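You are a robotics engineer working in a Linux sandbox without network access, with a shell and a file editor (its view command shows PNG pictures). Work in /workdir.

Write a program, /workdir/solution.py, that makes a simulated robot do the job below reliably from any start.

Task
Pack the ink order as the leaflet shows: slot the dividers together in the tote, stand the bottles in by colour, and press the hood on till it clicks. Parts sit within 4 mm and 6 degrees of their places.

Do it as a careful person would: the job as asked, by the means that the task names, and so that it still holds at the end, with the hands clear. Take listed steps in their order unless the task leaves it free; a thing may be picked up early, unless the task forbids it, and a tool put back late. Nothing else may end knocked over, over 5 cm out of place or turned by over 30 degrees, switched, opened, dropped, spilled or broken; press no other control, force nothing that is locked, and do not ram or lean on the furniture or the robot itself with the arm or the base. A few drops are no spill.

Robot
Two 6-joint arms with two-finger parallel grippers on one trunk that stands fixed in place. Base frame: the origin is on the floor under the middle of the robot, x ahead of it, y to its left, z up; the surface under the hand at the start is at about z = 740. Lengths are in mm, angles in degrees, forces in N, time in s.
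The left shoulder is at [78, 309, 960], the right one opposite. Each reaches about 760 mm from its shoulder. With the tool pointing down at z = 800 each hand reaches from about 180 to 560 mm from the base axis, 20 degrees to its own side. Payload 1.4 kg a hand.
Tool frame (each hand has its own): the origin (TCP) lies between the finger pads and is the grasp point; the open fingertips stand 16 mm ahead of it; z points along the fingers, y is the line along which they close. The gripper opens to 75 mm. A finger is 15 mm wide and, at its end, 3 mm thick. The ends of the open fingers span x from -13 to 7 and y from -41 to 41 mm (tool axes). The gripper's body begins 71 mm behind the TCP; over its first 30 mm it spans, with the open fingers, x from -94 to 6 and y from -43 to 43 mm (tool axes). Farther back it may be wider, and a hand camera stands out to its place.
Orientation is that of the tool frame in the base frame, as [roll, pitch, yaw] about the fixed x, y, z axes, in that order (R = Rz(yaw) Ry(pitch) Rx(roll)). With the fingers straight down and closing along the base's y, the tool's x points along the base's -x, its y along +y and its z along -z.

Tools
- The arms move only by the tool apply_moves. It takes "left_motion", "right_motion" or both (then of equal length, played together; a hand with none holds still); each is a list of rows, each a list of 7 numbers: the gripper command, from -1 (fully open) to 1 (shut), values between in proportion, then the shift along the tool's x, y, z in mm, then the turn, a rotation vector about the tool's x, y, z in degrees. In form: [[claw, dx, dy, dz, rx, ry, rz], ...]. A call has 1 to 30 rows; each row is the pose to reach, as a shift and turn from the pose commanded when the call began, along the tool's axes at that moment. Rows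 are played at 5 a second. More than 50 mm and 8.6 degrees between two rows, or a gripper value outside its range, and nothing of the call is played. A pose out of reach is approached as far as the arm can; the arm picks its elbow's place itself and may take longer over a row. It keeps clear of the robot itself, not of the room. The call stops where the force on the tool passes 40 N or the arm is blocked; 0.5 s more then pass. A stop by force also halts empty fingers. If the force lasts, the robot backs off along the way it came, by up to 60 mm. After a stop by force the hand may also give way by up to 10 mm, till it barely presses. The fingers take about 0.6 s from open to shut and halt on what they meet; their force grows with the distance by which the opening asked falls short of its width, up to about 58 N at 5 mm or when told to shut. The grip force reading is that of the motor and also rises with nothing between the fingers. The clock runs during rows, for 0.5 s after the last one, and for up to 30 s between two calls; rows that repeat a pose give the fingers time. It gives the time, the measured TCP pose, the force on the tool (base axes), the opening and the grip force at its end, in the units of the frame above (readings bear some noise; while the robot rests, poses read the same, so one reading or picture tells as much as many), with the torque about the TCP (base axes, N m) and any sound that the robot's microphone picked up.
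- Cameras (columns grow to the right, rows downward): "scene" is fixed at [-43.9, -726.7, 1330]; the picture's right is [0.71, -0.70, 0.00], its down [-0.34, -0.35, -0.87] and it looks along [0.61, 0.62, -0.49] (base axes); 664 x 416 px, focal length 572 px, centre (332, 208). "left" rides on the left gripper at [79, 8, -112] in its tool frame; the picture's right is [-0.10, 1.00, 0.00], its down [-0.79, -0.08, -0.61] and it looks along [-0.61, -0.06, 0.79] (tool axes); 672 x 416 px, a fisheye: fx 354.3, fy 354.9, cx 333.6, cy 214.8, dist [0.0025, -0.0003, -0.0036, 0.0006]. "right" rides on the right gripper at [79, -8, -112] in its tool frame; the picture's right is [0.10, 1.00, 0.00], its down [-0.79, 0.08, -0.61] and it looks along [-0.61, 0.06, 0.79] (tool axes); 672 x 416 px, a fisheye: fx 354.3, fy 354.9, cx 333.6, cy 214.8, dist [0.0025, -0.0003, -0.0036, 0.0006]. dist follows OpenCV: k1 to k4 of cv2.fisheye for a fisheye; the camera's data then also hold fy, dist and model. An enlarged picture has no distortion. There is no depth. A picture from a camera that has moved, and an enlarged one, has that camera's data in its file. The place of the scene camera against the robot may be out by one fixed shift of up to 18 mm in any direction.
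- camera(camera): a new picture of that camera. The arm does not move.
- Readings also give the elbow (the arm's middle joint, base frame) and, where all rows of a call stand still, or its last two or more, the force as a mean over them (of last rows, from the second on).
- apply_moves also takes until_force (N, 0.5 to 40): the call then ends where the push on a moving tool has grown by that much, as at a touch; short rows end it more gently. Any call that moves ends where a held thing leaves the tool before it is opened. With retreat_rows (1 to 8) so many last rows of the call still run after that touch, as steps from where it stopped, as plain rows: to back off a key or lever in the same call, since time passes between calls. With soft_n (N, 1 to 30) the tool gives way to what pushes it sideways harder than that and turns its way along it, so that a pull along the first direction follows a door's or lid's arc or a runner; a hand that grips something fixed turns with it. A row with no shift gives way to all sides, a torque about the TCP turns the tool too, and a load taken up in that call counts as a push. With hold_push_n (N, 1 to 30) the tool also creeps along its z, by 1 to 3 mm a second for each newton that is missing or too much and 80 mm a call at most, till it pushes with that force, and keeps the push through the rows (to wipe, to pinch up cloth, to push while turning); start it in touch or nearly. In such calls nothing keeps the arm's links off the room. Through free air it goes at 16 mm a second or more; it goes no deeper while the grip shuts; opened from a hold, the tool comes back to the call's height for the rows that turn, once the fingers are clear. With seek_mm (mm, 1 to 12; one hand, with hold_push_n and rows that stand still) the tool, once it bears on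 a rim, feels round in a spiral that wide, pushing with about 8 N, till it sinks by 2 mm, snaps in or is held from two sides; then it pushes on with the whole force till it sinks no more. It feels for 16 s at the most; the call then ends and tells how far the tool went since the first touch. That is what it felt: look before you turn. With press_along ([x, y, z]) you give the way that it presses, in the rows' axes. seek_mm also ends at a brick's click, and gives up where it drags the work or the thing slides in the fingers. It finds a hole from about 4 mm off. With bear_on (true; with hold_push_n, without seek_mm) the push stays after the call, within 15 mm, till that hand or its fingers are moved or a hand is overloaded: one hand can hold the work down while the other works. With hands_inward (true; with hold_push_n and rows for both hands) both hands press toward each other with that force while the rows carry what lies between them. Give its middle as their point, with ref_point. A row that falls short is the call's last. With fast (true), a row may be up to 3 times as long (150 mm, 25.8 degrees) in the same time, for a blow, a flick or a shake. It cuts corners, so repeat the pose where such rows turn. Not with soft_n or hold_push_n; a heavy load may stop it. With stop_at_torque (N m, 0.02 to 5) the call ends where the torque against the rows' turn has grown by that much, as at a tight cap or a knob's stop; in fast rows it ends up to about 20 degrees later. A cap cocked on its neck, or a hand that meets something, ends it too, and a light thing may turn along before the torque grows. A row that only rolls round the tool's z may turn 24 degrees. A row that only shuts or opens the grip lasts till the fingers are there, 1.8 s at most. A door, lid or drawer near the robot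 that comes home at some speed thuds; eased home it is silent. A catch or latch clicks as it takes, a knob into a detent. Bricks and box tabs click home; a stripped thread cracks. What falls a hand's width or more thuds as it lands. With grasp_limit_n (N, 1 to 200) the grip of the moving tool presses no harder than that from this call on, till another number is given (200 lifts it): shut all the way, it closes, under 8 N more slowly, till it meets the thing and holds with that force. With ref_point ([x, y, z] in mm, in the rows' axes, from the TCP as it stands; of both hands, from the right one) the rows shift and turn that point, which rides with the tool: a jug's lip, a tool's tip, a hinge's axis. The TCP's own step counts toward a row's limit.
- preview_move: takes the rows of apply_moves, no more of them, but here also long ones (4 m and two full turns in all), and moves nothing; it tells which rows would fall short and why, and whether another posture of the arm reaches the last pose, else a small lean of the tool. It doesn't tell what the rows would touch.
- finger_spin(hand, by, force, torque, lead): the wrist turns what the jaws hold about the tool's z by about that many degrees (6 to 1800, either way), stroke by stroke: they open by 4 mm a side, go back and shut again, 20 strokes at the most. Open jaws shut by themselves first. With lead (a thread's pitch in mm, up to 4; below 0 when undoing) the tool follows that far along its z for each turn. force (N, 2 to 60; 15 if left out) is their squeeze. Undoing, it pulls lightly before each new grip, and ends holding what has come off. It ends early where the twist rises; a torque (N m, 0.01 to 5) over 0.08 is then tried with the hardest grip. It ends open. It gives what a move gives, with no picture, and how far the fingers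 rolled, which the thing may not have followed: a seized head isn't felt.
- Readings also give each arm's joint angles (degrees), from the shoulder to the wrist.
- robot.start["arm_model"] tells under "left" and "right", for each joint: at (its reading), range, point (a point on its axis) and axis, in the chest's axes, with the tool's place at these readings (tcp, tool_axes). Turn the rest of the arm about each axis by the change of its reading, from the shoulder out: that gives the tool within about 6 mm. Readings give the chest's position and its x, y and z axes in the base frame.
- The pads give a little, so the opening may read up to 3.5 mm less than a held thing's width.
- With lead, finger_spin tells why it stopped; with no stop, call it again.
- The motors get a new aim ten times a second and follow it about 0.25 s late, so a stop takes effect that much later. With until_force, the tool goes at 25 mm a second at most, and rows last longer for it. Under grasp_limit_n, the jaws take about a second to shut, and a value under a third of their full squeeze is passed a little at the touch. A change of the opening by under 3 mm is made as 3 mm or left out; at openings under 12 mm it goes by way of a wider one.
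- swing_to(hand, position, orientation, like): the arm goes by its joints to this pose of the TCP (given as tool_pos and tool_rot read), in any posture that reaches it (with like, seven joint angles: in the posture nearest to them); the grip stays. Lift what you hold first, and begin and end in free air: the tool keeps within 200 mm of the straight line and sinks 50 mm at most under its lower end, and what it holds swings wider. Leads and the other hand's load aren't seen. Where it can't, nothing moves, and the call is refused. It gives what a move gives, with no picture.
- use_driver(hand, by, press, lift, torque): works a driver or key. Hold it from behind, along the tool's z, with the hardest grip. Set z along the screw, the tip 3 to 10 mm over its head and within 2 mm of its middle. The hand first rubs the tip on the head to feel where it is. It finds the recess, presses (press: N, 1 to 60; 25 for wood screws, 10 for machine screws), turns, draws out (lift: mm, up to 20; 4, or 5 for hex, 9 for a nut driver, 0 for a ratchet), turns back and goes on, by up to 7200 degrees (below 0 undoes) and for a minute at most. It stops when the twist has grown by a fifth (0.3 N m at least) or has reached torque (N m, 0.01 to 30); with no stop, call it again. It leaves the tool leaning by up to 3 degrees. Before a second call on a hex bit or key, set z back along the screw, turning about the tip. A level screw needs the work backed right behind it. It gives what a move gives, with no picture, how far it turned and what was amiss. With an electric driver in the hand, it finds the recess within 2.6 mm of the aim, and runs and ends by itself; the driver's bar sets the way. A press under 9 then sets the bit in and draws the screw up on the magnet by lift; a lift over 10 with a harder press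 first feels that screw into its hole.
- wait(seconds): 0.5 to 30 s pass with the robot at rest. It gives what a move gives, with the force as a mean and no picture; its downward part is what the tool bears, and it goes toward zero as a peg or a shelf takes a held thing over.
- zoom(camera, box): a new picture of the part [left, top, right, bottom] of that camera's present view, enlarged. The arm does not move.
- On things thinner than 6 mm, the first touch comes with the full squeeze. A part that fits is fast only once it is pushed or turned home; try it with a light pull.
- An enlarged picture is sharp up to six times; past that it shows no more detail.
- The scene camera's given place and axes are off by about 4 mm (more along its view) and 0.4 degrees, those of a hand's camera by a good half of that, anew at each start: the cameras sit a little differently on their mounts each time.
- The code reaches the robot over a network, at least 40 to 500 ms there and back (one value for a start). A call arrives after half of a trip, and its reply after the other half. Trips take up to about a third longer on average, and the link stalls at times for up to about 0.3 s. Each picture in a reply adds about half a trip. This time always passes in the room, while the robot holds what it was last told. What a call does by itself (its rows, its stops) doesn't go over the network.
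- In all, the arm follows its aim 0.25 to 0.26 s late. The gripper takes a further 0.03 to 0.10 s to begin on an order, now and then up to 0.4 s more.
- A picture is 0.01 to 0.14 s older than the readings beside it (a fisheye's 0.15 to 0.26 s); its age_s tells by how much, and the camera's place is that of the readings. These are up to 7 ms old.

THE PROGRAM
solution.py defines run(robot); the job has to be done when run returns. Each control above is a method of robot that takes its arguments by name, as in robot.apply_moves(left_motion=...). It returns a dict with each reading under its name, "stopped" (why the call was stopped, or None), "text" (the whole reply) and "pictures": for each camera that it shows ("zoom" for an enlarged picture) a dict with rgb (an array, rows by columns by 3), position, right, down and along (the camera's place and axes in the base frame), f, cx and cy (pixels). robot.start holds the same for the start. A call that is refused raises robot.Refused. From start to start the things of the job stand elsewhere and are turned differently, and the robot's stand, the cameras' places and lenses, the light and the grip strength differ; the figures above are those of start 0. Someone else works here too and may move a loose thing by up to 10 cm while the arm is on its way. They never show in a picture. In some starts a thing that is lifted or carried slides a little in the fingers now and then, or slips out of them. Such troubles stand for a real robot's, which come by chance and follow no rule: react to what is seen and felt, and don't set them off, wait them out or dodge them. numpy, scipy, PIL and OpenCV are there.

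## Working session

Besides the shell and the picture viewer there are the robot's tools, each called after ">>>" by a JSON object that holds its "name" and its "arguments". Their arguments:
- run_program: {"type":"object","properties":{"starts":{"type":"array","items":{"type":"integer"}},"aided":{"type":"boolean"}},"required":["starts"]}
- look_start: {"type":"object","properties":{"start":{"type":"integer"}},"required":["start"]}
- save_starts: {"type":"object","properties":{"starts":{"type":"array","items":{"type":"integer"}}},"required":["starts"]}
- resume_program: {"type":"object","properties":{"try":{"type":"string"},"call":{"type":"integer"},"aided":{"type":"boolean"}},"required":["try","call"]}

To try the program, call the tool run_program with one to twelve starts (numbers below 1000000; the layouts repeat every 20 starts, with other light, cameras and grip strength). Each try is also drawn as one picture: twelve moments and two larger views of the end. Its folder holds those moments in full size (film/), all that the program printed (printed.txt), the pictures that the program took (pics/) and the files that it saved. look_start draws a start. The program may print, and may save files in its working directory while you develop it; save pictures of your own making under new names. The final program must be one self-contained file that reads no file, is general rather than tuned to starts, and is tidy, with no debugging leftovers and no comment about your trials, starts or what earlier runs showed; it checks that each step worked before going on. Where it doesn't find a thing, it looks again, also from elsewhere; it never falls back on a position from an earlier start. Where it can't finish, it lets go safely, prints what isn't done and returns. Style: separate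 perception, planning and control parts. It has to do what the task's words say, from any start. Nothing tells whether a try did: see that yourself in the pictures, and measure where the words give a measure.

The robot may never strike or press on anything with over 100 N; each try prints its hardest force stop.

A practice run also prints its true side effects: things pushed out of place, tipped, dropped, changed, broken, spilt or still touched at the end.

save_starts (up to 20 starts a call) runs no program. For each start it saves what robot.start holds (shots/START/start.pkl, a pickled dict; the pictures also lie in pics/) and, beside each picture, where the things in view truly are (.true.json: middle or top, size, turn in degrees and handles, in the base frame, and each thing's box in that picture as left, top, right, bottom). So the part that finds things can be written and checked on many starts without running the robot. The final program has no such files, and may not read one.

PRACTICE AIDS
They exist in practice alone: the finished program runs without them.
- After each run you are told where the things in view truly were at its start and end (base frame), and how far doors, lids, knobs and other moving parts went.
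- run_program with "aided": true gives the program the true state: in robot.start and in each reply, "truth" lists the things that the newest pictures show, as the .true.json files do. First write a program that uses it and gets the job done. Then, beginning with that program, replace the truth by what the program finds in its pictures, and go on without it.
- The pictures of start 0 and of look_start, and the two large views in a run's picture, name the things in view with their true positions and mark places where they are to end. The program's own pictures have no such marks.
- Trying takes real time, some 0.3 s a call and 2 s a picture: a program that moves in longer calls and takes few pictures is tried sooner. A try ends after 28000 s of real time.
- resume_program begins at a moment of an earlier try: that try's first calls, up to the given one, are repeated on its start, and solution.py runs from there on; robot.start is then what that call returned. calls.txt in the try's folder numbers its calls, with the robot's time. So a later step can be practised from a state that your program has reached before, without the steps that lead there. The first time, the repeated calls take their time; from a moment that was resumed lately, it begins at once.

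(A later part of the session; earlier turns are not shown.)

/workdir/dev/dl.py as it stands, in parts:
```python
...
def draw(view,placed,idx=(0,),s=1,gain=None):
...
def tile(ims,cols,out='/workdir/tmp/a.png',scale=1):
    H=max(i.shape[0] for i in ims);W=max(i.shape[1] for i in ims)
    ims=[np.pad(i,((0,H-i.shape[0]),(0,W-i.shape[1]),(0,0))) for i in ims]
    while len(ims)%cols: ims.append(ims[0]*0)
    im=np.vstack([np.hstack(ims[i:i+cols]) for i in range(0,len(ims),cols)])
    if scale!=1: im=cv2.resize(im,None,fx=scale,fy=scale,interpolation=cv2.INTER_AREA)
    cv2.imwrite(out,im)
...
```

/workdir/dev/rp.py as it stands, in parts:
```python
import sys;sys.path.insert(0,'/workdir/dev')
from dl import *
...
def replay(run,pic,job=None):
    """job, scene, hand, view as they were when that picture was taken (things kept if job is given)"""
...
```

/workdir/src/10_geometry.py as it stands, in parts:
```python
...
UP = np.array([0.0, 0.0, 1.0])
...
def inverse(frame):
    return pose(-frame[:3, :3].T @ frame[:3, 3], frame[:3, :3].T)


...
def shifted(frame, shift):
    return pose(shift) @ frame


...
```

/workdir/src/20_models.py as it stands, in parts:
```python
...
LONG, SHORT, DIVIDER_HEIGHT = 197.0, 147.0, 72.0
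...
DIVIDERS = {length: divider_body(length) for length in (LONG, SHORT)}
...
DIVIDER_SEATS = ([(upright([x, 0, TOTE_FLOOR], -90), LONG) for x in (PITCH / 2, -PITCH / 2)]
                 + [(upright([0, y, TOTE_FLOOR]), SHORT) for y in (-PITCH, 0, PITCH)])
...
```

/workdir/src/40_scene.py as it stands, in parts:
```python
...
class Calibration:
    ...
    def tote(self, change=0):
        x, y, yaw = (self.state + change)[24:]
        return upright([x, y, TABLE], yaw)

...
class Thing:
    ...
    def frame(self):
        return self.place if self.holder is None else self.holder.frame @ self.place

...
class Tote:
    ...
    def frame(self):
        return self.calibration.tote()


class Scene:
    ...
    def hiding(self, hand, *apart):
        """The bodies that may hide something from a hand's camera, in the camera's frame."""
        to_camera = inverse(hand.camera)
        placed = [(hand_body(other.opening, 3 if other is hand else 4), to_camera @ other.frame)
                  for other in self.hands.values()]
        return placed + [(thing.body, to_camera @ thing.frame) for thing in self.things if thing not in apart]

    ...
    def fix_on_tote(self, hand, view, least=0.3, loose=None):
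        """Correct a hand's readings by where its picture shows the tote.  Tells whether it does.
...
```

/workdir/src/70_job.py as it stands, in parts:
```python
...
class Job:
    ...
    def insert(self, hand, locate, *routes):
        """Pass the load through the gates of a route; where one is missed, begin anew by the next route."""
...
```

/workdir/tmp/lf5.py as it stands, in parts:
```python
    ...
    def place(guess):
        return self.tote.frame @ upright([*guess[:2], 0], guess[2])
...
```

>>> {"name": "run_program", "arguments": {"starts": [278,2,3,7,9,10,15,17,8,14,16,1], "aided": true}}

```text
start 278: the program ran to its end; ended at 1615 s after 721 calls; force stops 0; side effects: none; picture: runs/048_start278/film.png
truly, at the start (base frame, mm): short divider middle [549.0, 160.0, 782.0], turned 7.0 degrees; short divider middle [544.0, 198.0, 782.0], turned 7.0 degrees; short divider middle [539.0, 235.0, 782.0], turned 7.0 degrees; long divider middle [534.0, 273.0, 782.0], turned 7.0 degrees; long divider middle [530.0, 311.0, 782.0], turned 7.0 degrees; red ink bottle middle [523.0, -260.0, 791.0], turned -98.0 degrees; blue ink bottle middle [423.0, -174.0, 791.0], turned -37.0 degrees; blue ink bottle middle [380.0, -427.0, 791.0], turned -78.0 degrees; red ink bottle middle [632.0, -188.0, 791.0], turned 6.0 degrees; black ink bottle middle [363.0, -268.0, 791.0], turned -30.0 degrees; black ink bottle middle [515.0, -336.0, 791.0], turned 22.0 degrees; black ink bottle middle [405.0, -346.0, 791.0], turned 68.0 degrees; black ink bottle middle [600.0, -259.0, 791.0], turned 66.0 degrees; red ink bottle middle [470.0, -451.0, 791.0], turned 112.0 degrees; blue ink bottle middle [662.0, -438.0, 791.0], turned 96.0 degrees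; blue ink bottle middle [502.0, -183.0, 791.0], turned 136.0 degrees
truly, at the end (base frame, mm): short divider middle [535.0, 41.0, 784.0], turned 1.0 degrees; short divider middle [535.0, -9.0, 784.0], turned 0.0 degrees; short divider middle [535.0, -60.0, 784.0], turned 0.0 degrees; long divider middle [510.0, -10.0, 784.0], turned -90.0 degrees; long divider middle [559.0, -9.0, 784.0], turned -90.0 degrees; red ink bottle middle [486.0, -83.0, 799.0], turned -135.0 degrees; blue ink bottle middle [585.0, -36.0, 799.0], turned -14.0 degrees; blue ink bottle middle [587.0, 16.0, 799.0], turned -27.0 degrees; red ink bottle middle [486.0, 65.0, 799.0], turned 48.0 degrees; black ink bottle middle [535.0, -36.0, 799.0], turned 137.0 degrees; black ink bottle middle [536.0, 17.0, 799.0], turned 77.0 degrees; black ink bottle middle [536.0, 67.0, 799.0], turned 120.0 degrees; black ink bottle middle [535.0, -85.0, 799.0], turned -107.0 degrees; red ink bottle middle [585.0, 66.0, 799.0], turned 127.0 degrees; blue ink bottle middle [486.0, -34.0, 799.0], turned 126.0 degrees; blue ink bottle middle [486.0, 16.0, 799.0], turned 162.0 degrees
Setback with the black bottles: the black bottle slipped out of the fingers.
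Setback with the black bottles: the black bottle slipped out of the fingers.
Setback with the black bottles: the black bottle slipped out of the fingers.
Setback with the hood: the hood slipped out of the fingers.
The order is packed.
calls 718 t 1615.2 cpu 518

start 2: the program ran to its end; ended at 1614 s after 658 calls; force stops 0; side effects: none; picture: runs/048_start2/film.png
truly, at the start (base frame, mm): short divider middle [525.0, 161.0, 782.0], turned -2.0 degrees; short divider middle [526.0, 199.0, 782.0], turned -2.0 degrees; short divider middle [527.0, 237.0, 782.0], turned -2.0 degrees; long divider middle [528.0, 275.0, 782.0], turned -2.0 degrees; long divider middle [529.0, 313.0, 782.0], turned -2.0 degrees; red ink bottle middle [515.0, -264.0, 791.0], turned -90.0 degrees; blue ink bottle middle [335.0, -121.0, 791.0], turned -94.0 degrees; blue ink bottle middle [341.0, -345.0, 791.0], turned -48.0 degrees; red ink bottle middle [594.0, -191.0, 791.0], turned -17.0 degrees; black ink bottle middle [344.0, -187.0, 791.0], turned -13.0 degrees; black ink bottle middle [385.0, -263.0, 791.0], turned 24.0 degrees; black ink bottle middle [420.0, -379.0, 791.0], turned 40.0 degrees; black ink bottle middle [598.0, -260.0, 791.0], turned 83.0 degrees; red ink bottle middle [495.0, -414.0, 791.0], turned 110.0 degrees; blue ink bottle middle [691.0, -286.0, 791.0], turned 92.0 degrees; blue ink bottle middle [508.0, -200.0, 791.0], turned 111.0 degrees
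truly, at the end (base frame, mm): short divider middle [535.0, 41.0, 784.0], turned 0.0 degrees; short divider middle [535.0, -9.0, 784.0], turned -2.0 degrees; short divider middle [535.0, -59.0, 784.0], turned 1.0 degrees; long divider middle [560.0, -9.0, 784.0], turned -90.0 degrees; long divider middle [510.0, -9.0, 784.0], turned -90.0 degrees; red ink bottle middle [585.0, 67.0, 799.0], turned -96.0 degrees; blue ink bottle middle [586.0, -34.0, 799.0], turned -91.0 degrees; blue ink bottle middle [485.0, 16.0, 799.0], turned 4.0 degrees; red ink bottle middle [485.0, -85.0, 799.0], turned -52.0 degrees; black ink bottle middle [537.0, 14.0, 799.0], turned 10.0 degrees; black ink bottle middle [536.0, -83.0, 799.0], turned 77.0 degrees; black ink bottle middle [537.0, 67.0, 799.0], turned 99.0 degrees; black ink bottle middle [534.0, -33.0, 799.0], turned 145.0 degrees; red ink bottle middle [488.0, 67.0, 799.0], turned -174.0 degrees; blue ink bottle middle [486.0, -32.0, 799.0], turned 111.0 degrees; blue ink bottle middle [585.0, 17.0, 799.0], turned 130.0 degrees
Setback with the black bottles: the black bottle slipped out of the fingers.
Setback with the red bottles: the red bottle slipped out of the fingers.
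The order is packed.
calls 657 t 1613.3 cpu 448

start 3: the program ran to its end; ended at 2238 s after 855 calls; force stops 0; side effects: none; picture: runs/048_start3/film.png
truly, at the start (base frame, mm): short divider middle [522.0, 120.0, 782.0], turned 3.0 degrees; short divider middle [520.0, 158.0, 782.0], turned 3.0 degrees; short divider middle [518.0, 196.0, 782.0], turned 3.0 degrees; long divider middle [516.0, 234.0, 782.0], turned 3.0 degrees; long divider middle [514.0, 272.0, 782.0], turned 3.0 degrees; red ink bottle middle [504.0, -312.0, 791.0], turned -94.0 degrees; blue ink bottle middle [357.0, -145.0, 791.0], turned -39.0 degrees; blue ink bottle middle [326.0, -376.0, 791.0], turned -45.0 degrees; red ink bottle middle [669.0, -205.0, 791.0], turned 10.0 degrees; black ink bottle middle [376.0, -230.0, 791.0], turned -23.0 degrees; black ink bottle middle [515.0, -393.0, 791.0], turned 18.0 degrees; black ink bottle middle [436.0, -310.0, 791.0], turned 62.0 degrees; black ink bottle middle [652.0, -305.0, 791.0], turned 90.0 degrees; red ink bottle middle [421.0, -420.0, 791.0], turned 76.0 degrees; blue ink bottle middle [562.0, -489.0, 791.0], turned 84.0 degrees; blue ink bottle middle [528.0, -242.0, 791.0], turned 128.0 degrees
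truly, at the end (base frame, mm): short divider middle [535.0, -9.0, 784.0], turned 1.0 degrees; short divider middle [535.0, -59.0, 784.0], turned 1.0 degrees; short divider middle [535.0, -109.0, 784.0], turned 4.0 degrees; long divider middle [510.0, -60.0, 784.0], turned -90.0 degrees; long divider middle [559.0, -58.0, 784.0], turned -90.0 degrees; red ink bottle middle [583.0, -131.0, 799.0], turned -60.0 degrees; blue ink bottle middle [584.0, -33.0, 799.0], turned -39.0 degrees; blue ink bottle middle [486.0, -85.0, 799.0], turned 6.0 degrees; red ink bottle middle [689.0, -96.0, 761.0], turned 8.0 degrees; black ink bottle middle [534.0, 16.0, 799.0], turned -5.0 degrees; black ink bottle middle [536.0, -35.0, 799.0], turned 81.0 degrees; black ink bottle middle [535.0, -134.0, 799.0], turned 116.0 degrees; black ink bottle middle [536.0, -84.0, 799.0], turned 67.0 degrees; red ink bottle middle [583.0, 17.0, 799.0], turned 92.0 degrees; blue ink bottle middle [485.0, -33.0, 799.0], turned 134.0 degrees; blue ink bottle middle [585.0, -81.0, 799.0], turned 175.0 degrees
Setback with the black bottles: the black bottle slipped out of the fingers.
Setback with the black bottles: the fingers did not close on the black bottle.
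Setback with the black bottles: the fingers did not close on the black bottle.
Setback with the black bottles: the fingers did not close on the black bottle.
Setback with the red bottles: the red bottle slipped out of the fingers.
Setback with the red bottles: a red bottle was not found.
Setback with the red bottles: a red bottle was not found.
Setback with the red bottles: a red bottle was not found.
Setback with the red bottles: no way was found to put a red bottle in.
Setback with the red bottles: the fingers did not close on the red bottle.
Setback with the red bottles: no way was found to put a red bottle in.
Setback with the red bottles: no way was found to put a red bottle in.
Setback with the red bottles: no way was found to put a red bottle in.
Setback with the red bottles: no way was found to put a red bottle in.
Setback with the red bottles: no way was found to put a red bottle in.
Setback with the red bottles: no way was found to put a red bottle in.
Setback with the red bottles: no way was found to put a red bottle in.
Setback with the red bottles: no way was found to put a red bottle in.
Setback with the red bottles: no way was found to put a red bottle in.
Setback with the red bottles: no way was found to put a red bottle in.
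Setback with the red bottles: no way was found to put a red bottle in.
Setback with the red bottles: no way was found to put a red bottle in.
Setback with the red bottles: no way was found to put a red bottle in.
Setback with the red bottles: no way was found to put a red bottle in.
Not done: the red bottles, the hood.
calls 854 t 2238.4 cpu 909

start 7: the program ran to its end; ended at 1528 s after 759 calls; force stops 0; side effects: none; picture: runs/048_start7/film.png
truly, at the start (base frame, mm): short divider middle [521.0, 166.0, 782.0], turned -11.0 degrees; short divider middle [528.0, 203.0, 782.0], turned -11.0 degrees; short divider middle [535.0, 240.0, 782.0], turned -11.0 degrees; long divider middle [543.0, 278.0, 782.0], turned -11.0 degrees; long divider middle [550.0, 315.0, 782.0], turned -11.0 degrees; red ink bottle middle [503.0, -264.0, 791.0], turned -96.0 degrees; blue ink bottle middle [394.0, -119.0, 791.0], turned -68.0 degrees; blue ink bottle middle [413.0, -426.0, 791.0], turned -66.0 degrees; red ink bottle middle [673.0, -186.0, 791.0], turned -20.0 degrees; black ink bottle middle [360.0, -194.0, 791.0], turned 18.0 degrees; black ink bottle middle [518.0, -337.0, 791.0], turned 19.0 degrees; black ink bottle middle [328.0, -321.0, 791.0], turned 43.0 degrees; black ink bottle middle [671.0, -275.0, 791.0], turned 60.0 degrees; red ink bottle middle [405.0, -326.0, 791.0], turned 115.0 degrees; blue ink bottle middle [625.0, -456.0, 791.0], turned 83.0 degrees; blue ink bottle middle [506.0, -181.0, 791.0], turned 142.0 degrees
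truly, at the end (base frame, mm): short divider middle [533.0, -10.0, 784.0], turned 0.0 degrees; short divider middle [535.0, -59.0, 784.0], turned 1.0 degrees; short divider middle [533.0, 40.0, 784.0], turned 0.0 degrees; long divider middle [559.0, -9.0, 784.0], turned -90.0 degrees; long divider middle [509.0, -10.0, 784.0], turned -90.0 degrees; red ink bottle middle [583.0, 68.0, 799.0], turned -102.0 degrees; blue ink bottle middle [584.0, -35.0, 799.0], turned -75.0 degrees; blue ink bottle middle [583.0, 15.0, 799.0], turned -21.0 degrees; red ink bottle middle [484.0, -84.0, 799.0], turned 43.0 degrees; black ink bottle middle [535.0, 67.0, 799.0], turned 38.0 degrees; black ink bottle middle [534.0, 14.0, 799.0], turned 69.0 degrees; black ink bottle middle [534.0, -35.0, 799.0], turned 107.0 degrees; black ink bottle middle [535.0, -83.0, 799.0], turned -88.0 degrees; red ink bottle middle [486.0, 67.0, 799.0], turned 164.0 degrees; blue ink bottle middle [484.0, -34.0, 799.0], turned -179.0 degrees; blue ink bottle middle [485.0, 16.0, 799.0], turned 163.0 degrees
Setback with the black bottles: the black bottle slipped out of the fingers.
Setback with the blue bottles: the blue bottle slipped out of the fingers.
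Setback with the blue bottles: the blue bottle slipped out of the fingers.
Setback with the red bottles: the red bottle slipped out of the fingers.
Setback with the red bottles: the red bottle slipped out of the fingers.
Setback with the hood: the hood slipped out of the fingers.
The order is packed.
calls 756 t 1528.3 cpu 516

start 9: the program ran to its end; ended at 2188 s after 908 calls; force stops 0; side effects: none; picture: runs/048_start9/film.png
truly, at the start (base frame, mm): short divider middle [529.0, 154.0, 782.0], turned 1.0 degrees; short divider middle [528.0, 192.0, 782.0], turned 1.0 degrees; short divider middle [528.0, 230.0, 782.0], turned 1.0 degrees; long divider middle [528.0, 268.0, 782.0], turned 1.0 degrees; long divider middle [527.0, 306.0, 782.0], turned 1.0 degrees; red ink bottle middle [504.0, -264.0, 791.0], turned -88.0 degrees; blue ink bottle middle [352.0, -117.0, 791.0], turned -68.0 degrees; blue ink bottle middle [384.0, -433.0, 791.0], turned -39.0 degrees; red ink bottle middle [596.0, -185.0, 791.0], turned -18.0 degrees; black ink bottle middle [366.0, -276.0, 791.0], turned 12.0 degrees; black ink bottle middle [514.0, -342.0, 791.0], turned 24.0 degrees; black ink bottle middle [420.0, -349.0, 791.0], turned 42.0 degrees; black ink bottle middle [646.0, -262.0, 791.0], turned 91.0 degrees; red ink bottle middle [467.0, -457.0, 791.0], turned 75.0 degrees; blue ink bottle middle [581.0, -434.0, 791.0], turned 103.0 degrees; blue ink bottle middle [519.0, -178.0, 791.0], turned 137.0 degrees
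truly, at the end (base frame, mm): short divider middle [534.0, 41.0, 784.0], turned 1.0 degrees; short divider middle [534.0, -10.0, 784.0], turned 0.0 degrees; short divider middle [535.0, -59.0, 784.0], turned -1.0 degrees; long divider middle [509.0, -9.0, 784.0], turned -90.0 degrees; long divider middle [559.0, -9.0, 784.0], turned -90.0 degrees; red ink bottle middle [585.0, 66.0, 799.0], turned -94.0 degrees; blue ink bottle middle [485.0, 16.0, 799.0], turned -67.0 degrees; blue ink bottle middle [484.0, -34.0, 799.0], turned 47.0 degrees; red ink bottle middle [484.0, 63.0, 799.0], turned 7.0 degrees; black ink bottle middle [536.0, 16.0, 799.0], turned 67.0 degrees; black ink bottle middle [536.0, -34.0, 799.0], turned 76.0 degrees; black ink bottle middle [536.0, 66.0, 799.0], turned 80.0 degrees; black ink bottle middle [536.0, -83.0, 799.0], turned 13.0 degrees; red ink bottle middle [485.0, -83.0, 799.0], turned 63.0 degrees; blue ink bottle middle [585.0, -35.0, 799.0], turned 140.0 degrees; blue ink bottle middle [584.0, 15.0, 799.0], turned 155.0 degrees
Setback with divider 5: the short divider does not stand on the tote's floor.
Setback with the black bottles: the black bottle slipped out of the fingers.
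Setback with the red bottles: the red bottle slipped out of the fingers.
Setback with the red bottles: the red bottle slipped out of the fingers.
Setback with the hood: the hood slipped out of the fingers.
The order is packed.
calls 905 t 2188.0 cpu 817

start 10: the program ran to its end; ended at 911 s after 377 calls; force stops 0; side effects: none; picture: runs/048_start10/film.png
truly, at the start (base frame, mm): short divider middle [520.0, 162.0, 782.0], turned 9.0 degrees; short divider middle [514.0, 200.0, 782.0], turned 9.0 degrees; short divider middle [509.0, 237.0, 782.0], turned 9.0 degrees; long divider middle [503.0, 275.0, 782.0], turned 9.0 degrees; long divider middle [497.0, 312.0, 782.0], turned 9.0 degrees; red ink bottle middle [521.0, -267.0, 791.0], turned -89.0 degrees; blue ink bottle middle [370.0, -162.0, 791.0], turned -79.0 degrees; blue ink bottle middle [363.0, -354.0, 791.0], turned -28.0 degrees; red ink bottle middle [642.0, -196.0, 791.0], turned -13.0 degrees; black ink bottle middle [344.0, -240.0, 791.0], turned -33.0 degrees; black ink bottle middle [518.0, -333.0, 791.0], turned 11.0 degrees; black ink bottle middle [439.0, -325.0, 791.0], turned 73.0 degrees; black ink bottle middle [681.0, -283.0, 791.0], turned 72.0 degrees; red ink bottle middle [493.0, -454.0, 791.0], turned 108.0 degrees; blue ink bottle middle [646.0, -435.0, 791.0], turned 138.0 degrees; blue ink bottle middle [546.0, -182.0, 791.0], turned 139.0 degrees
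truly, at the end (base frame, mm): short divider middle [534.0, 41.0, 784.0], turned 0.0 degrees; short divider middle [534.0, -10.0, 784.0], turned 1.0 degrees; short divider middle [534.0, -60.0, 784.0], turned 0.0 degrees; long divider middle [510.0, -10.0, 784.0], turned -90.0 degrees; long divider middle [560.0, -9.0, 784.0], turned -90.0 degrees; red ink bottle middle [521.0, -267.0, 791.0], turned -89.0 degrees; blue ink bottle middle [370.0, -162.0, 791.0], turned -79.0 degrees; blue ink bottle middle [363.0, -354.0, 791.0], turned -28.0 degrees; red ink bottle middle [660.0, -133.0, 762.0], turned -21.0 degrees; black ink bottle middle [533.0, 13.0, 799.0], turned 19.0 degrees; black ink bottle middle [535.0, -35.0, 799.0], turned 81.0 degrees; black ink bottle middle [534.0, 66.0, 799.0], turned 116.0 degrees; black ink bottle middle [754.0, -273.0, 762.0], turned 98.0 degrees; red ink bottle middle [493.0, -454.0, 791.0], turned 108.0 degrees; blue ink bottle middle [646.0, -435.0, 791.0], turned 138.0 degrees; blue ink bottle middle [546.0, -182.0, 791.0], turned 139.0 degrees
Setback with the black bottles: the black bottle slipped out of the fingers.
Setback with the black bottles: the red bottle slipped out of the fingers.
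Setback with the black bottles: no way was found to put a black bottle in.
Setback with the black bottles: no way was found to put a black bottle in.
Setback with the black bottles: no way was found to put a black bottle in.
Setback with the black bottles: no way was found to put a black bottle in.
Setback with the black bottles: no way was found to put a black bottle in.
Setback with the black bottles: no way was found to put a black bottle in.
Setback with the black bottles: no way was found to put a black bottle in.
Setback with the black bottles: no way was found to put a black bottle in.
Setback with the black bottles: no way was found to put a black bottle in.
Setback with the black bottles: no way was found to put a black bottle in.
Setback with the black bottles: no way was found to put a black bottle in.
Setback with the black bottles: no way was found to put a black bottle in.
Setback with the black bottles: no way was found to put a black bottle in.
Setback with the black bottles: no way was found to put a black bottle in.
Setback with the black bottles: no way was found to put a black bottle in.
Setback with the black bottles: no way was found to put a black bottle in.
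Setback with the black bottles: no way was found to put a black bottle in.
Setback with the black bottles: no way was found to put a black bottle in.
Not done: the black bottles, the blue bottles, the red bottles, the hood.
calls 376 t 911.3 cpu 377

start 15: the program ran to its end; ended at 1408 s after 666 calls; force stops 0; side effects: none; picture: runs/048_start15/film.png
truly, at the start (base frame, mm): short divider middle [520.0, 152.0, 782.0], turned 1.0 degrees; short divider middle [520.0, 190.0, 782.0], turned 1.0 degrees; short divider middle [519.0, 228.0, 782.0], turned 1.0 degrees; long divider middle [519.0, 266.0, 782.0], turned 1.0 degrees; long divider middle [519.0, 304.0, 782.0], turned 1.0 degrees; red ink bottle middle [512.0, -263.0, 791.0], turned -87.0 degrees; blue ink bottle middle [370.0, -182.0, 791.0], turned -81.0 degrees; blue ink bottle middle [385.0, -426.0, 791.0], turned -78.0 degrees; red ink bottle middle [651.0, -188.0, 791.0], turned -16.0 degrees; black ink bottle middle [361.0, -260.0, 791.0], turned 33.0 degrees; black ink bottle middle [434.0, -263.0, 791.0], turned 2.0 degrees; black ink bottle middle [481.0, -339.0, 791.0], turned 45.0 degrees; black ink bottle middle [600.0, -265.0, 791.0], turned 77.0 degrees; red ink bottle middle [489.0, -445.0, 791.0], turned 65.0 degrees; blue ink bottle middle [695.0, -414.0, 791.0], turned 99.0 degrees; blue ink bottle middle [508.0, -192.0, 791.0], turned 150.0 degrees
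truly, at the end (base frame, mm): short divider middle [534.0, 41.0, 784.0], turned 0.0 degrees; short divider middle [534.0, -9.0, 784.0], turned 0.0 degrees; short divider middle [535.0, -59.0, 784.0], turned 1.0 degrees; long divider middle [510.0, -9.0, 784.0], turned -90.0 degrees; long divider middle [560.0, -9.0, 784.0], turned -90.0 degrees; red ink bottle middle [587.0, 67.0, 799.0], turned -37.0 degrees; blue ink bottle middle [585.0, 14.0, 799.0], turned -71.0 degrees; blue ink bottle middle [586.0, -35.0, 799.0], turned -56.0 degrees; red ink bottle middle [486.0, -84.0, 799.0], turned 19.0 degrees; black ink bottle middle [536.0, 67.0, 799.0], turned 65.0 degrees; black ink bottle middle [536.0, -33.0, 799.0], turned 71.0 degrees; black ink bottle middle [535.0, 17.0, 799.0], turned 117.0 degrees; black ink bottle middle [536.0, -83.0, 799.0], turned -7.0 degrees; red ink bottle middle [586.0, -82.0, 799.0], turned 80.0 degrees; blue ink bottle middle [486.0, -33.0, 799.0], turned -132.0 degrees; blue ink bottle middle [486.0, 16.0, 799.0], turned 166.0 degrees
Setback with the black bottles: the black bottle slipped out of the fingers.
Setback with the blue bottles: the blue bottle slipped out of the fingers.
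Setback with the blue bottles: the blue bottle slipped out of the fingers.
The order is packed.
calls 664 t 1408.2 cpu 427

start 17: the program ran to its end; ended at 1773 s after 796 calls; force stops 0; side effects: none; picture: runs/048_start17/film.png
truly, at the start (base frame, mm): short divider middle [531.0, 155.0, 782.0], turned 1.0 degrees; short divider middle [530.0, 193.0, 782.0], turned 1.0 degrees; short divider middle [529.0, 231.0, 782.0], turned 1.0 degrees; long divider middle [528.0, 269.0, 782.0], turned 1.0 degrees; long divider middle [527.0, 307.0, 782.0], turned 1.0 degrees; red ink bottle middle [499.0, -265.0, 791.0], turned -91.0 degrees; blue ink bottle middle [349.0, -167.0, 791.0], turned -96.0 degrees; blue ink bottle middle [403.0, -442.0, 791.0], turned -35.0 degrees; red ink bottle middle [622.0, -192.0, 791.0], turned -17.0 degrees; black ink bottle middle [338.0, -259.0, 791.0], turned -3.0 degrees; black ink bottle middle [515.0, -338.0, 791.0], turned 25.0 degrees; black ink bottle middle [424.0, -210.0, 791.0], turned 11.0 degrees; black ink bottle middle [614.0, -261.0, 791.0], turned 86.0 degrees; red ink bottle middle [503.0, -438.0, 791.0], turned 96.0 degrees; blue ink bottle middle [693.0, -352.0, 791.0], turned 115.0 degrees; blue ink bottle middle [498.0, -186.0, 791.0], turned 135.0 degrees
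truly, at the end (base frame, mm): short divider middle [534.0, 41.0, 784.0], turned 0.0 degrees; short divider middle [534.0, -9.0, 784.0], turned -1.0 degrees; short divider middle [534.0, -59.0, 784.0], turned 0.0 degrees; long divider middle [509.0, -9.0, 784.0], turned -90.0 degrees; long divider middle [559.0, -9.0, 784.0], turned -90.0 degrees; red ink bottle middle [484.0, 67.0, 799.0], turned -40.0 degrees; blue ink bottle middle [584.0, -35.0, 799.0], turned -94.0 degrees; blue ink bottle middle [585.0, 16.0, 799.0], turned 17.0 degrees; red ink bottle middle [584.0, -85.0, 799.0], turned -9.0 degrees; black ink bottle middle [535.0, 16.0, 799.0], turned 40.0 degrees; black ink bottle middle [535.0, -83.0, 799.0], turned 29.0 degrees; black ink bottle middle [535.0, 66.0, 799.0], turned 42.0 degrees; black ink bottle middle [535.0, -35.0, 799.0], turned 143.0 degrees; red ink bottle middle [584.0, 65.0, 799.0], turned 123.0 degrees; blue ink bottle middle [485.0, -34.0, 799.0], turned -9.0 degrees; blue ink bottle middle [484.0, 16.0, 799.0], turned 163.0 degrees
Setback with the black bottles: the black bottle slipped out of the fingers.
Setback with the blue bottles: the blue bottle slipped out of the fingers.
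Setback with the red bottles: the red bottle slipped out of the fingers.
Setback with the red bottles: the fingers did not close on the red bottle.
Setback with the hood: the hood slipped out of the fingers.
The order is packed.
calls 793 t 1772.5 cpu 507

start 8: the program ran to its end; ended at 1357 s after 646 calls; force stops 0; side effects: none; picture: runs/048_start8/film.png
truly, at the start (base frame, mm): short divider middle [510.0, 169.0, 782.0], turned -5.0 degrees; short divider middle [514.0, 207.0, 782.0], turned -5.0 degrees; short divider middle [517.0, 245.0, 782.0], turned -5.0 degrees; long divider middle [520.0, 283.0, 782.0], turned -5.0 degrees; long divider middle [524.0, 321.0, 782.0], turned -5.0 degrees; red ink bottle middle [509.0, -262.0, 791.0], turned -94.0 degrees; blue ink bottle middle [362.0, -120.0, 791.0], turned -93.0 degrees; blue ink bottle middle [351.0, -355.0, 791.0], turned -71.0 degrees; red ink bottle middle [634.0, -176.0, 791.0], turned -24.0 degrees; black ink bottle middle [392.0, -230.0, 791.0], turned 2.0 degrees; black ink bottle middle [515.0, -338.0, 791.0], turned 25.0 degrees; black ink bottle middle [430.0, -361.0, 791.0], turned 46.0 degrees; black ink bottle middle [635.0, -265.0, 791.0], turned 85.0 degrees; red ink bottle middle [514.0, -436.0, 791.0], turned 88.0 degrees; blue ink bottle middle [598.0, -450.0, 791.0], turned 119.0 degrees; blue ink bottle middle [516.0, -190.0, 791.0], turned 135.0 degrees
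truly, at the end (base frame, mm): short divider middle [534.0, 41.0, 784.0], turned 1.0 degrees; short divider middle [534.0, -9.0, 784.0], turned 0.0 degrees; short divider middle [535.0, -59.0, 784.0], turned -1.0 degrees; long divider middle [559.0, -9.0, 784.0], turned -90.0 degrees; long divider middle [509.0, -9.0, 784.0], turned -90.0 degrees; red ink bottle middle [583.0, 66.0, 799.0], turned -72.0 degrees; blue ink bottle middle [584.0, -36.0, 799.0], turned -122.0 degrees; blue ink bottle middle [586.0, 15.0, 799.0], turned -32.0 degrees; red ink bottle middle [583.0, -85.0, 799.0], turned -31.0 degrees; black ink bottle middle [535.0, 17.0, 799.0], turned 50.0 degrees; black ink bottle middle [535.0, -34.0, 799.0], turned 84.0 degrees; black ink bottle middle [533.0, 66.0, 799.0], turned 98.0 degrees; black ink bottle middle [533.0, -85.0, 799.0], turned 139.0 degrees; red ink bottle middle [485.0, 65.0, 799.0], turned 152.0 degrees; blue ink bottle middle [485.0, 16.0, 799.0], turned 167.0 degrees; blue ink bottle middle [485.0, -34.0, 799.0], turned 94.0 degrees
Setback with the black bottles: the black bottle slipped out of the fingers.
Setback with the black bottles: the black bottle slipped out of the fingers.
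Setback with the black bottles: the black bottle slipped out of the fingers.
Setback with the hood: the hood slipped out of the fingers.
The order is packed.
calls 643 t 1357.4 cpu 424

start 14: the program ran to its end; ended at 1568 s after 722 calls; force stops 0; side effects: none; picture: runs/048_start14/film.png
truly, at the start (base frame, mm): short divider middle [469.0, 214.0, 782.0], turned 4.0 degrees; short divider middle [466.0, 252.0, 782.0], turned 4.0 degrees; short divider middle [463.0, 290.0, 782.0], turned 4.0 degrees; long divider middle [461.0, 328.0, 782.0], turned 4.0 degrees; long divider middle [458.0, 366.0, 782.0], turned 4.0 degrees; red ink bottle middle [500.0, -212.0, 791.0], turned -92.0 degrees; blue ink bottle middle [382.0, -143.0, 791.0], turned -44.0 degrees; blue ink bottle middle [346.0, -314.0, 791.0], turned -11.0 degrees; red ink bottle middle [589.0, -140.0, 791.0], turned -24.0 degrees; black ink bottle middle [370.0, -219.0, 791.0], turned 7.0 degrees; black ink bottle middle [519.0, -282.0, 791.0], turned 23.0 degrees; black ink bottle middle [424.0, -305.0, 791.0], turned 45.0 degrees; black ink bottle middle [590.0, -214.0, 791.0], turned 71.0 degrees; red ink bottle middle [522.0, -381.0, 791.0], turned 95.0 degrees; blue ink bottle middle [706.0, -340.0, 791.0], turned 130.0 degrees; blue ink bottle middle [477.0, -136.0, 791.0], turned 148.0 degrees
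truly, at the end (base frame, mm): short divider middle [534.0, 91.0, 784.0], turned 1.0 degrees; short divider middle [533.0, 41.0, 784.0], turned 1.0 degrees; short divider middle [533.0, -9.0, 784.0], turned 0.0 degrees; long divider middle [559.0, 42.0, 784.0], turned -90.0 degrees; long divider middle [509.0, 41.0, 784.0], turned -90.0 degrees; red ink bottle middle [583.0, 116.0, 799.0], turned -50.0 degrees; blue ink bottle middle [584.0, 66.0, 799.0], turned -18.0 degrees; blue ink bottle middle [485.0, 66.0, 799.0], turned 29.0 degrees; red ink bottle middle [584.0, -32.0, 799.0], turned -37.0 degrees; black ink bottle middle [535.0, 66.0, 799.0], turned -75.0 degrees; black ink bottle middle [535.0, 17.0, 799.0], turned -5.0 degrees; black ink bottle middle [535.0, 117.0, 799.0], turned 85.0 degrees; black ink bottle middle [533.0, -34.0, 799.0], turned -94.0 degrees; red ink bottle middle [485.0, -32.0, 799.0], turned -177.0 degrees; blue ink bottle middle [484.0, 16.0, 799.0], turned 157.0 degrees; blue ink bottle middle [586.0, 16.0, 799.0], turned 147.0 degrees
Setback with the black bottles: the black bottle slipped out of the fingers.
Setback with the black bottles: the black bottle slipped out of the fingers.
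Setback with the black bottles: the black bottle slipped out of the fingers.
Setback with the hood: the hood slipped out of the fingers.
The order is packed.
calls 719 t 1567.5 cpu 510

start 16: the program ran to its end; ended at 1583 s after 670 calls; force stops 0; side effects: none; picture: runs/048_start16/film.png
truly, at the start (base frame, mm): short divider middle [532.0, 160.0, 782.0], turned -6.0 degrees; short divider middle [536.0, 198.0, 782.0], turned -6.0 degrees; short divider middle [540.0, 236.0, 782.0], turned -6.0 degrees; long divider middle [544.0, 274.0, 782.0], turned -6.0 degrees; long divider middle [548.0, 311.0, 782.0], turned -6.0 degrees; red ink bottle middle [508.0, -267.0, 791.0], turned -92.0 degrees; blue ink bottle middle [361.0, -132.0, 791.0], turned -55.0 degrees; blue ink bottle middle [360.0, -293.0, 791.0], turned -8.0 degrees; red ink bottle middle [590.0, -190.0, 791.0], turned -21.0 degrees; black ink bottle middle [408.0, -219.0, 791.0], turned -11.0 degrees; black ink bottle middle [515.0, -338.0, 791.0], turned 25.0 degrees; black ink bottle middle [439.0, -338.0, 791.0], turned 74.0 degrees; black ink bottle middle [579.0, -262.0, 791.0], turned 76.0 degrees; red ink bottle middle [500.0, -431.0, 791.0], turned 65.0 degrees; blue ink bottle middle [584.0, -452.0, 791.0], turned 110.0 degrees; blue ink bottle middle [494.0, -199.0, 791.0], turned 140.0 degrees
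truly, at the end (base frame, mm): short divider middle [534.0, 41.0, 784.0], turned 1.0 degrees; short divider middle [534.0, -9.0, 784.0], turned 1.0 degrees; short divider middle [534.0, -59.0, 784.0], turned 0.0 degrees; long divider middle [559.0, -9.0, 784.0], turned -90.0 degrees; long divider middle [509.0, -9.0, 784.0], turned -90.0 degrees; red ink bottle middle [485.0, 66.0, 799.0], turned -65.0 degrees; blue ink bottle middle [584.0, 16.0, 799.0], turned -56.0 degrees; blue ink bottle middle [584.0, -34.0, 799.0], turned 8.0 degrees; red ink bottle middle [483.0, -84.0, 799.0], turned 32.0 degrees; black ink bottle middle [535.0, 16.0, 799.0], turned 34.0 degrees; black ink bottle middle [535.0, -84.0, 799.0], turned -146.0 degrees; black ink bottle middle [533.0, 66.0, 799.0], turned 112.0 degrees; black ink bottle middle [535.0, -34.0, 799.0], turned 122.0 degrees; red ink bottle middle [586.0, 66.0, 799.0], turned 81.0 degrees; blue ink bottle middle [485.0, -35.0, 799.0], turned -171.0 degrees; blue ink bottle middle [484.0, 16.0, 799.0], turned 167.0 degrees
Setback with the black bottles: the black bottle slipped out of the fingers.
Setback with the red bottles: the red bottle slipped out of the fingers.
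Setback with the red bottles: the red bottle slipped out of the fingers.
The order is packed.
calls 668 t 1583.1 cpu 455

start 1: the program ran to its end; ended at 2190 s after 898 calls; force stops 0; side effects: none; picture: runs/048_start1/film.png
truly, at the start (base frame, mm): short divider middle [526.0, 156.0, 782.0], turned 7.0 degrees; short divider middle [522.0, 194.0, 782.0], turned 7.0 degrees; short divider middle [517.0, 232.0, 782.0], turned 7.0 degrees; long divider middle [512.0, 269.0, 782.0], turned 7.0 degrees; long divider middle [507.0, 307.0, 782.0], turned 7.0 degrees; red ink bottle middle [511.0, -264.0, 791.0], turned -87.0 degrees; blue ink bottle middle [328.0, -131.0, 791.0], turned -31.0 degrees; blue ink bottle middle [435.0, -421.0, 791.0], turned -42.0 degrees; red ink bottle middle [613.0, -183.0, 791.0], turned -4.0 degrees; black ink bottle middle [421.0, -195.0, 791.0], turned -31.0 degrees; black ink bottle middle [515.0, -343.0, 791.0], turned 25.0 degrees; black ink bottle middle [380.0, -303.0, 791.0], turned 77.0 degrees; black ink bottle middle [594.0, -266.0, 791.0], turned 82.0 degrees; red ink bottle middle [512.0, -438.0, 791.0], turned 112.0 degrees; blue ink bottle middle [666.0, -398.0, 791.0], turned 96.0 degrees; blue ink bottle middle [521.0, -197.0, 791.0], turned 145.0 degrees
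truly, at the end (base frame, mm): short divider middle [534.0, 41.0, 784.0], turned 2.0 degrees; short divider middle [534.0, -9.0, 784.0], turned 0.0 degrees; short divider middle [534.0, -59.0, 784.0], turned 0.0 degrees; long divider middle [509.0, -10.0, 784.0], turned -90.0 degrees; long divider middle [559.0, -9.0, 784.0], turned -90.0 degrees; red ink bottle middle [584.0, -84.0, 799.0], turned -66.0 degrees; blue ink bottle middle [483.0, 15.0, 799.0], turned -22.0 degrees; blue ink bottle middle [486.0, -34.0, 799.0], turned -50.0 degrees; red ink bottle middle [585.0, 67.0, 799.0], turned 27.0 degrees; black ink bottle middle [534.0, -33.0, 799.0], turned 19.0 degrees; black ink bottle middle [535.0, 15.0, 799.0], turned 88.0 degrees; black ink bottle middle [535.0, 67.0, 799.0], turned 113.0 degrees; black ink bottle middle [534.0, -84.0, 799.0], turned -134.0 degrees; red ink bottle middle [485.0, 67.0, 799.0], turned -179.0 degrees; blue ink bottle middle [585.0, -34.0, 799.0], turned 149.0 degrees; blue ink bottle middle [586.0, 18.0, 799.0], turned 164.0 degrees
Setback with the black bottles: the black bottle slipped out of the fingers.
Setback with the black bottles: the black bottle slipped out of the fingers.
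Setback with the black bottles: a black bottle was not found.
Setback with the black bottles: a black bottle was not found.
Setback with the black bottles: a black bottle was not found.
Setback with the black bottles: a black bottle was not found.
Setback with the black bottles: the red bottle slipped out of the fingers.
Setback with the black bottles: the black bottle is not where it was.
Setback with the hood: the hood slipped out of the fingers.
The order is packed.
calls 895 t 2190.1 cpu 761
```

```bash
cd /workdir && grep -n "^==\|^!!\|seated\|enter\|feel" runs/048_start9/log.txt | sed -n '/divider call/,/does not stand/p' | tail -32 | cut -c1-140; echo; grep "^!!\| plan \|bottles " runs/048_start10/log.txt | sed -n '/inject/,$p' | head -24 | cut -c1-230
```

```text
248:== take_divider short divider call 77 t 156
270:== take_divider done: short divider in tote frame [-15.4 239.2 34.1 0.9 0.5 0.9] base [529.8 221.5 774.1]
271:== set_divider short divider call 88 t 176
297:  enter True
302:  feel True [-0.7 1.6 -11.8 0.1 -2.3 0.6]
307:  seated True [0.9 1.3 0.4 0.0 0.0 -0.0]
310:== set_divider done: short divider in tote frame [0.9 -48.7 8.0 0.0 0.0 -0.0] base [540.4 -67.2 748.0]
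320:  seated True [0.5 0.4 0.8 0.0 0.0 0.1]
322:== take_divider short divider call 104 t 206
340:== take_divider done: short divider in tote frame [-17.6 200.8 34.2 0.4 0.8 0.8] base [527.0 182.5 774.2]
341:== set_divider short divider call 113 t 223
361:  enter True
366:  feel True [-1.0 -0.6 -11.0 -0.8 -2.4 0.7]
371:  seated True [-0.7 -1.2 1.5 -0.2 0.2 0.0]
374:== set_divider done: short divider in tote frame [-0.7 -1.2 9.1 -0.2 0.2 0.0] base [539.8 -19.7 749.1]
385:  seated True [-0.3 -0.4 1.2 0.5 0.1 -0.3]
387:== take_divider short divider call 128 t 249
409:== take_divider done: short divider in tote frame [-14.9 164.8 37.0 0.4 0.7 1.0] base [528.9 146.5 777.0]
410:== set_divider short divider call 139 t 266
436:  enter True
441:  feel True [-1.1 -2.7 -11.4 -0.9 -2.3 0.8]
446:  seated True [-1.4 -2.0 1.6 -0.6 0.0 -0.3]
449:== set_divider done: short divider in tote frame [-1.4 48.0 9.2 -0.6 0.0 -0.3] base [540.2 29.1 749.2]
459:  seated False [-0.5 -0.9 8.6 -0.0 -0.1 -0.4]
469:== bear_down 10 call 160 t 307
489:  seated False [-0.1 -2.6 34.3 -0.0 -0.8 0.8]
503:== bear_down 10 call 175 t 347
523:  seated False [-0.0 -1.4 8.7 0.5 -0.3 -0.5]
533:== bear_down 10 call 188 t 385
553:  seated False [-1.2 -2.9 6.4 0.7 -0.5 -0.9]
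567:== bear_down 10 call 203 t 426
577:!! Setback with divider 5: the short divider does not stand on the tote's floor. call 209 t 443

!! inject black bottle row 9 of 13
!! Setback with the black bottles: the black bottle slipped out of the fingers. call 281 t 496
== survey_bottles call 281 t 496
  bottles red[579 -302] red[512 -266] red[483 -454] blu[361 -161] red[635 -195] blu[538 -181] blu[637 -435] blu[353 -353] 11
  bottles blu[361 -161] blu[353 -353] red[512 -266] red[579 -302] blu[637 -435] red[635 -194] blu[537 -181] red[483 -452] bla~[730 -275] 12
  bottles bla~[730 -275] red[513 -266] red[484 -454] blu[362 -160] red[580 -301] blu[354 -354] blu[639 -434] blu[538 -180] red[636 -193] 12
  bottles bla~[730 -275] red[485 -455] red[635 -196] blu[354 -353] blu[538 -182] red[513 -267] blu[640 -437] red[580 -303] blu[361 -162] 12
  bottles bla~[730 -275] red[635 -196] red[513 -267] blu[640 -437] red[580 -303] red[485 -455] blu[354 -354] blu[362 -162] blu[538 -181] 12
  bottles blu[362 -162] blu[538 -181] red[579 -307] red[511 -272] red[635 -199] red[484 -459] blu[641 -440] blu[353 -359] bla~[752 -277] 12
 plan none
 plan plan_raising none
 plan plan_clearing red bottle right g0 lean33 cost6 from[635 -199] to[360 -252 740] tilt0
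!! inject red bottle row 9 of 13
!! Setback with the black bottles: the red bottle slipped out of the fingers. call 301 t 561
== survey_bottles call 301 t 561
  bottles red[579 -307] bla~[752 -277] red[483 -454] red[512 -266] blu[361 -161] blu[538 -181] blu[638 -435] blu[353 -353] red~[643 -158] 12
  bottles blu[361 -161] blu[353 -353] red[512 -266] blu[637 -435] blu[537 -181] red[579 -301] red[483 -452] bla~[749 -272] red~[654 -130] 12
 plan none
 plan plan_raising none
 plan plan_clearing none
!! Setback with the black bottles: no way was found to put a black bottle in. call 307 t 578
== survey_bottles call 307 t 578
  bottles red[579 -301] bla~[749 -272] red[512 -267] red[482 -454] blu[361 -161] blu[537 -181] blu[637 -436] blu[352 -353] red~[654 -131] 12
 plan none
```

```bash
cd /workdir && sed -n '446,460p;478,490p;512,524p;577,592p' runs/048_start9/log.txt | cut -c1-130
```

```text
  seated True [-1.4 -2.0 1.6 -0.6 0.0 -0.3]
    play left c153 t292 n2 dq[0.01 0.16 0.27 -0.15 0.09 0.05] lag[-0.31 1.29 -0.42 0.06 -0.12 -0.42] b56 z69.3 F[-1 1 0] w18.0 
    play left c154 t294 n6 dq[0.15 -2.77 -5.65 8.72 -0.06 -0.01] lag[-0.15 -1.33 -0.28 0.10 -0.04 0.02] b50 z113.9 F[-1 0 -2] w18.
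== set_divider done: short divider in tote frame [-1.4 48.0 9.2 -0.6 0.0 -0.3] base [540.2 29.1 749.2]
    look right pic73 f967
      fit tote s0.51 n1149 d[-0.1 -0.2 0.4 0.1 -0.0 -0.0] 0.8s
      fit rack s0.41 n56 d[-0.8 -0.3 0.4 0.0 0.2 -0.6] 0.0s
      fit rack s0.41 n59 d[-0.5 -0.9 -0.4 -0.0 -0.1 -0.4] 0.0s
      fit rack s0.31 n64 d[-1.3 -1.1 -2.7 0.2 0.3 -0.6] 0.0s
      fit rack s0.26 n68 d[-0.3 -2.6 -0.7 0.4 -0.6 0.5] 0.0s
      fit rack s0.32 n53 d[0.3 -2.2 0.9 -0.0 -1.5 0.5] 0.0s
      fit rack s0.27 n65 d[-0.6 -3.2 1.1 -0.4 -0.8 0.5] 0.0s
      fit rack s0.39 n53 d[0.1 -0.2 -0.7 0.0 0.3 -0.0] 0.0s
  seated False [-0.5 -0.9 8.6 -0.0 -0.1 -0.4]
    play right c156 t302 n24 dq[-2.12 -4.14 -7.80 28.81 42.75 46.77] lag[-0.19 -0.72 -0.44 0.36 0.44 0.51] b78 z250.8 F[0 -0 -1] w
    play left c166 t324 n24 dq[-36.91 -40.66 34.66 22.60 -2.97 -11.09] lag[-0.25 -0.99 0.55 0.39 -0.44 -0.44] b71 z251.3 F[2 0 1] 
    play right c167 t330 n24 dq[2.06 4.39 8.07 -28.90 -42.88 -47.26] lag[0.11 0.55 0.34 -0.31 -0.92 -0.49] b86 z233.7 F[-1 0 1] w7
    look right pic76 f971
      fit tote s0.53 n1088 d[-0.9 0.7 0.4 0.1 -0.1 0.2] 0.6s
      fit rack s0.38 n53 d[-0.6 -0.7 0.5 0.1 0.1 -0.8] 0.0s
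      fit rack s0.42 n58 d[-0.4 -0.8 -0.8 0.0 -0.1 -0.5] 0.0s
      fit rack s0.37 n68 d[-0.9 -1.6 -2.0 0.2 0.1 -0.1] 0.0s
      fit rack s0.40 n74 d[-0.7 -3.0 -0.7 0.8 -0.2 0.6] 0.0s
      fit rack s0.46 n59 d[-0.1 -2.6 -1.7 -0.0 -0.8 0.8] 0.0s
      fit rack s0.36 n53 d[-0.7 -3.3 -0.3 0.3 -0.4 0.7] 0.0s
      fit rack s0.44 n58 d[0.1 -0.2 -0.3 -0.1 -0.0 -0.2] 0.0s
  seated False [-0.1 -2.6 34.3 -0.0 -0.8 0.8]
    play right c169 t336 n24 dq[-1.64 -4.48 -7.68 28.46 42.52 47.10] lag[-0.26 -0.61 -0.40 0.59 0.66 0.61] b78 z251.5 F[1 0 -0] w7
    play left c181 t364 n24 dq[-36.70 -39.35 26.79 28.66 -2.22 -6.79] lag[-0.16 -0.57 0.12 0.75 -0.34 -0.30] b72 z251.7 F[1 0 1] w
    play right c182 t369 n24 dq[1.73 4.85 7.59 -27.85 -42.92 -47.56] lag[0.11 0.43 0.49 -0.84 -0.81 -0.33] b86 z233.2 F[-0 0 0] w7
    look right pic80 f940
      fit tote s0.53 n1025 d[-0.1 -2.0 -0.0 -0.4 0.1 -0.1] 0.8s
      fit rack s0.40 n51 d[-0.2 -1.1 0.3 0.3 0.0 -0.8] 0.0s
      fit rack s0.43 n56 d[-0.0 -1.4 -0.3 0.5 -0.3 -0.5] 0.0s
      fit rack s0.34 n61 d[-0.6 -1.3 -3.0 0.0 0.4 -0.6] 0.0s
      fit rack s0.29 n77 d[0.3 -2.3 -1.4 -0.6 -0.9 -0.2] 0.0s
      fit rack s0.30 n95 d[0.1 -4.7 -1.1 0.2 -1.3 1.0] 0.0s
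      fit rack s0.17 n110 d[-0.1 -3.5 0.7 -0.4 -0.6 0.2] 0.0s
      fit rack s0.35 n79 d[0.6 -1.6 0.4 -0.1 -0.5 0.7] 0.0s
  seated False [-0.0 -1.4 8.7 0.5 -0.3 -0.5]
    play right c184 t376 n24 dq[-1.44 -4.69 -7.08 27.75 43.20 47.54] lag[-0.31 -0.51 -0.90 0.71 0.45 0.60] b79 z249.7 F[-1 1 -1] w
!! Setback with divider 5: the short divider does not stand on the tote's floor. call 209 t 443
    play right c210 t448 n24 dq[1.28 4.81 7.74 -28.97 -43.58 -47.99] lag[0.12 0.36 0.41 -0.20 -0.58 -0.42] b86 z234.0 F[1 -2 1] w7
    look right pic87 f972
      fit tote s0.53 n1094 d[0.6 -1.4 0.4 -0.2 0.0 -0.1] 1.0s
      fit rack s0.41 n57 d[-0.5 -0.9 0.2 0.1 -0.1 -0.8] 0.0s
      fit rack s0.44 n60 d[-0.3 -1.1 -0.3 0.4 -0.3 -0.2] 0.1s
      fit rack s0.38 n63 d[-0.6 -1.1 -2.3 -0.2 -0.0 -0.3] 0.1s
      fit rack s0.32 n82 d[-0.6 -1.3 0.3 0.4 -0.4 -0.6] 0.1s
      fit rack s0.27 n47 d[-0.6 -1.3 0.7 -0.1 -0.0 -0.2] 0.0s
      fit rack s0.28 n62 d[-0.2 -4.0 -0.6 0.3 -1.5 1.3] 0.0s
      fit rack s0.46 n48 d[-0.9 0.3 -4.9 -0.4 1.3 0.6] 0.0s
  seated False [-0.3 -1.1 8.7 0.4 -0.3 -0.2]
    play right c212 t456 n24 dq[-1.30 -4.94 -7.29 28.57 43.53 47.78] lag[-0.33 -0.42 -0.50 0.40 0.35 0.41] b78 z251.9 F[0 1 -0] w7
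    play left c213 t462 n24 dq[36.63 42.27 -34.53 -24.63 1.11 6.62] lag[0.28 0.91 -0.88 -0.57 0.26 0.34] b38 z127.0 F[-3 2 0] w0.0
    look left pic88 f301
      fit tote s0.60 n1226 d[1.1 -0.9 0.7 -0.3 -0.5 0.0] 1.0s
```

```bash
cd /workdir && ls runs/048_start9/pics | head -3; cat > tmp/v1.py <<'E'
import sys;sys.path.insert(0,'/workdir/dev')
from rp import *
ims=[]
for pic in (73,76):
    job,sc,h,v=replay('048_start9',pic)
    d=[x for x in sc.dividers if x.holder is sc.tote and x.place[1,3]>40 and x.body is DIVIDERS[SHORT]][0]
    sc.fix_on_tote(h,v,loose=d);seat=DIVIDER_SEATS[4][0]
    for z in (0,9):
        ims.append(draw(v,[(d.body,inverse(h.camera)@shifted(sc.tote.frame@seat,z*UP)),*sc.hiding(h,d)])[280:,:] )
tile(ims,2,'/workdir/tmp/m.png',1.3)
E
python tmp/v1.py
```

```text
000_left.json
000_left.png
000_right.json
```

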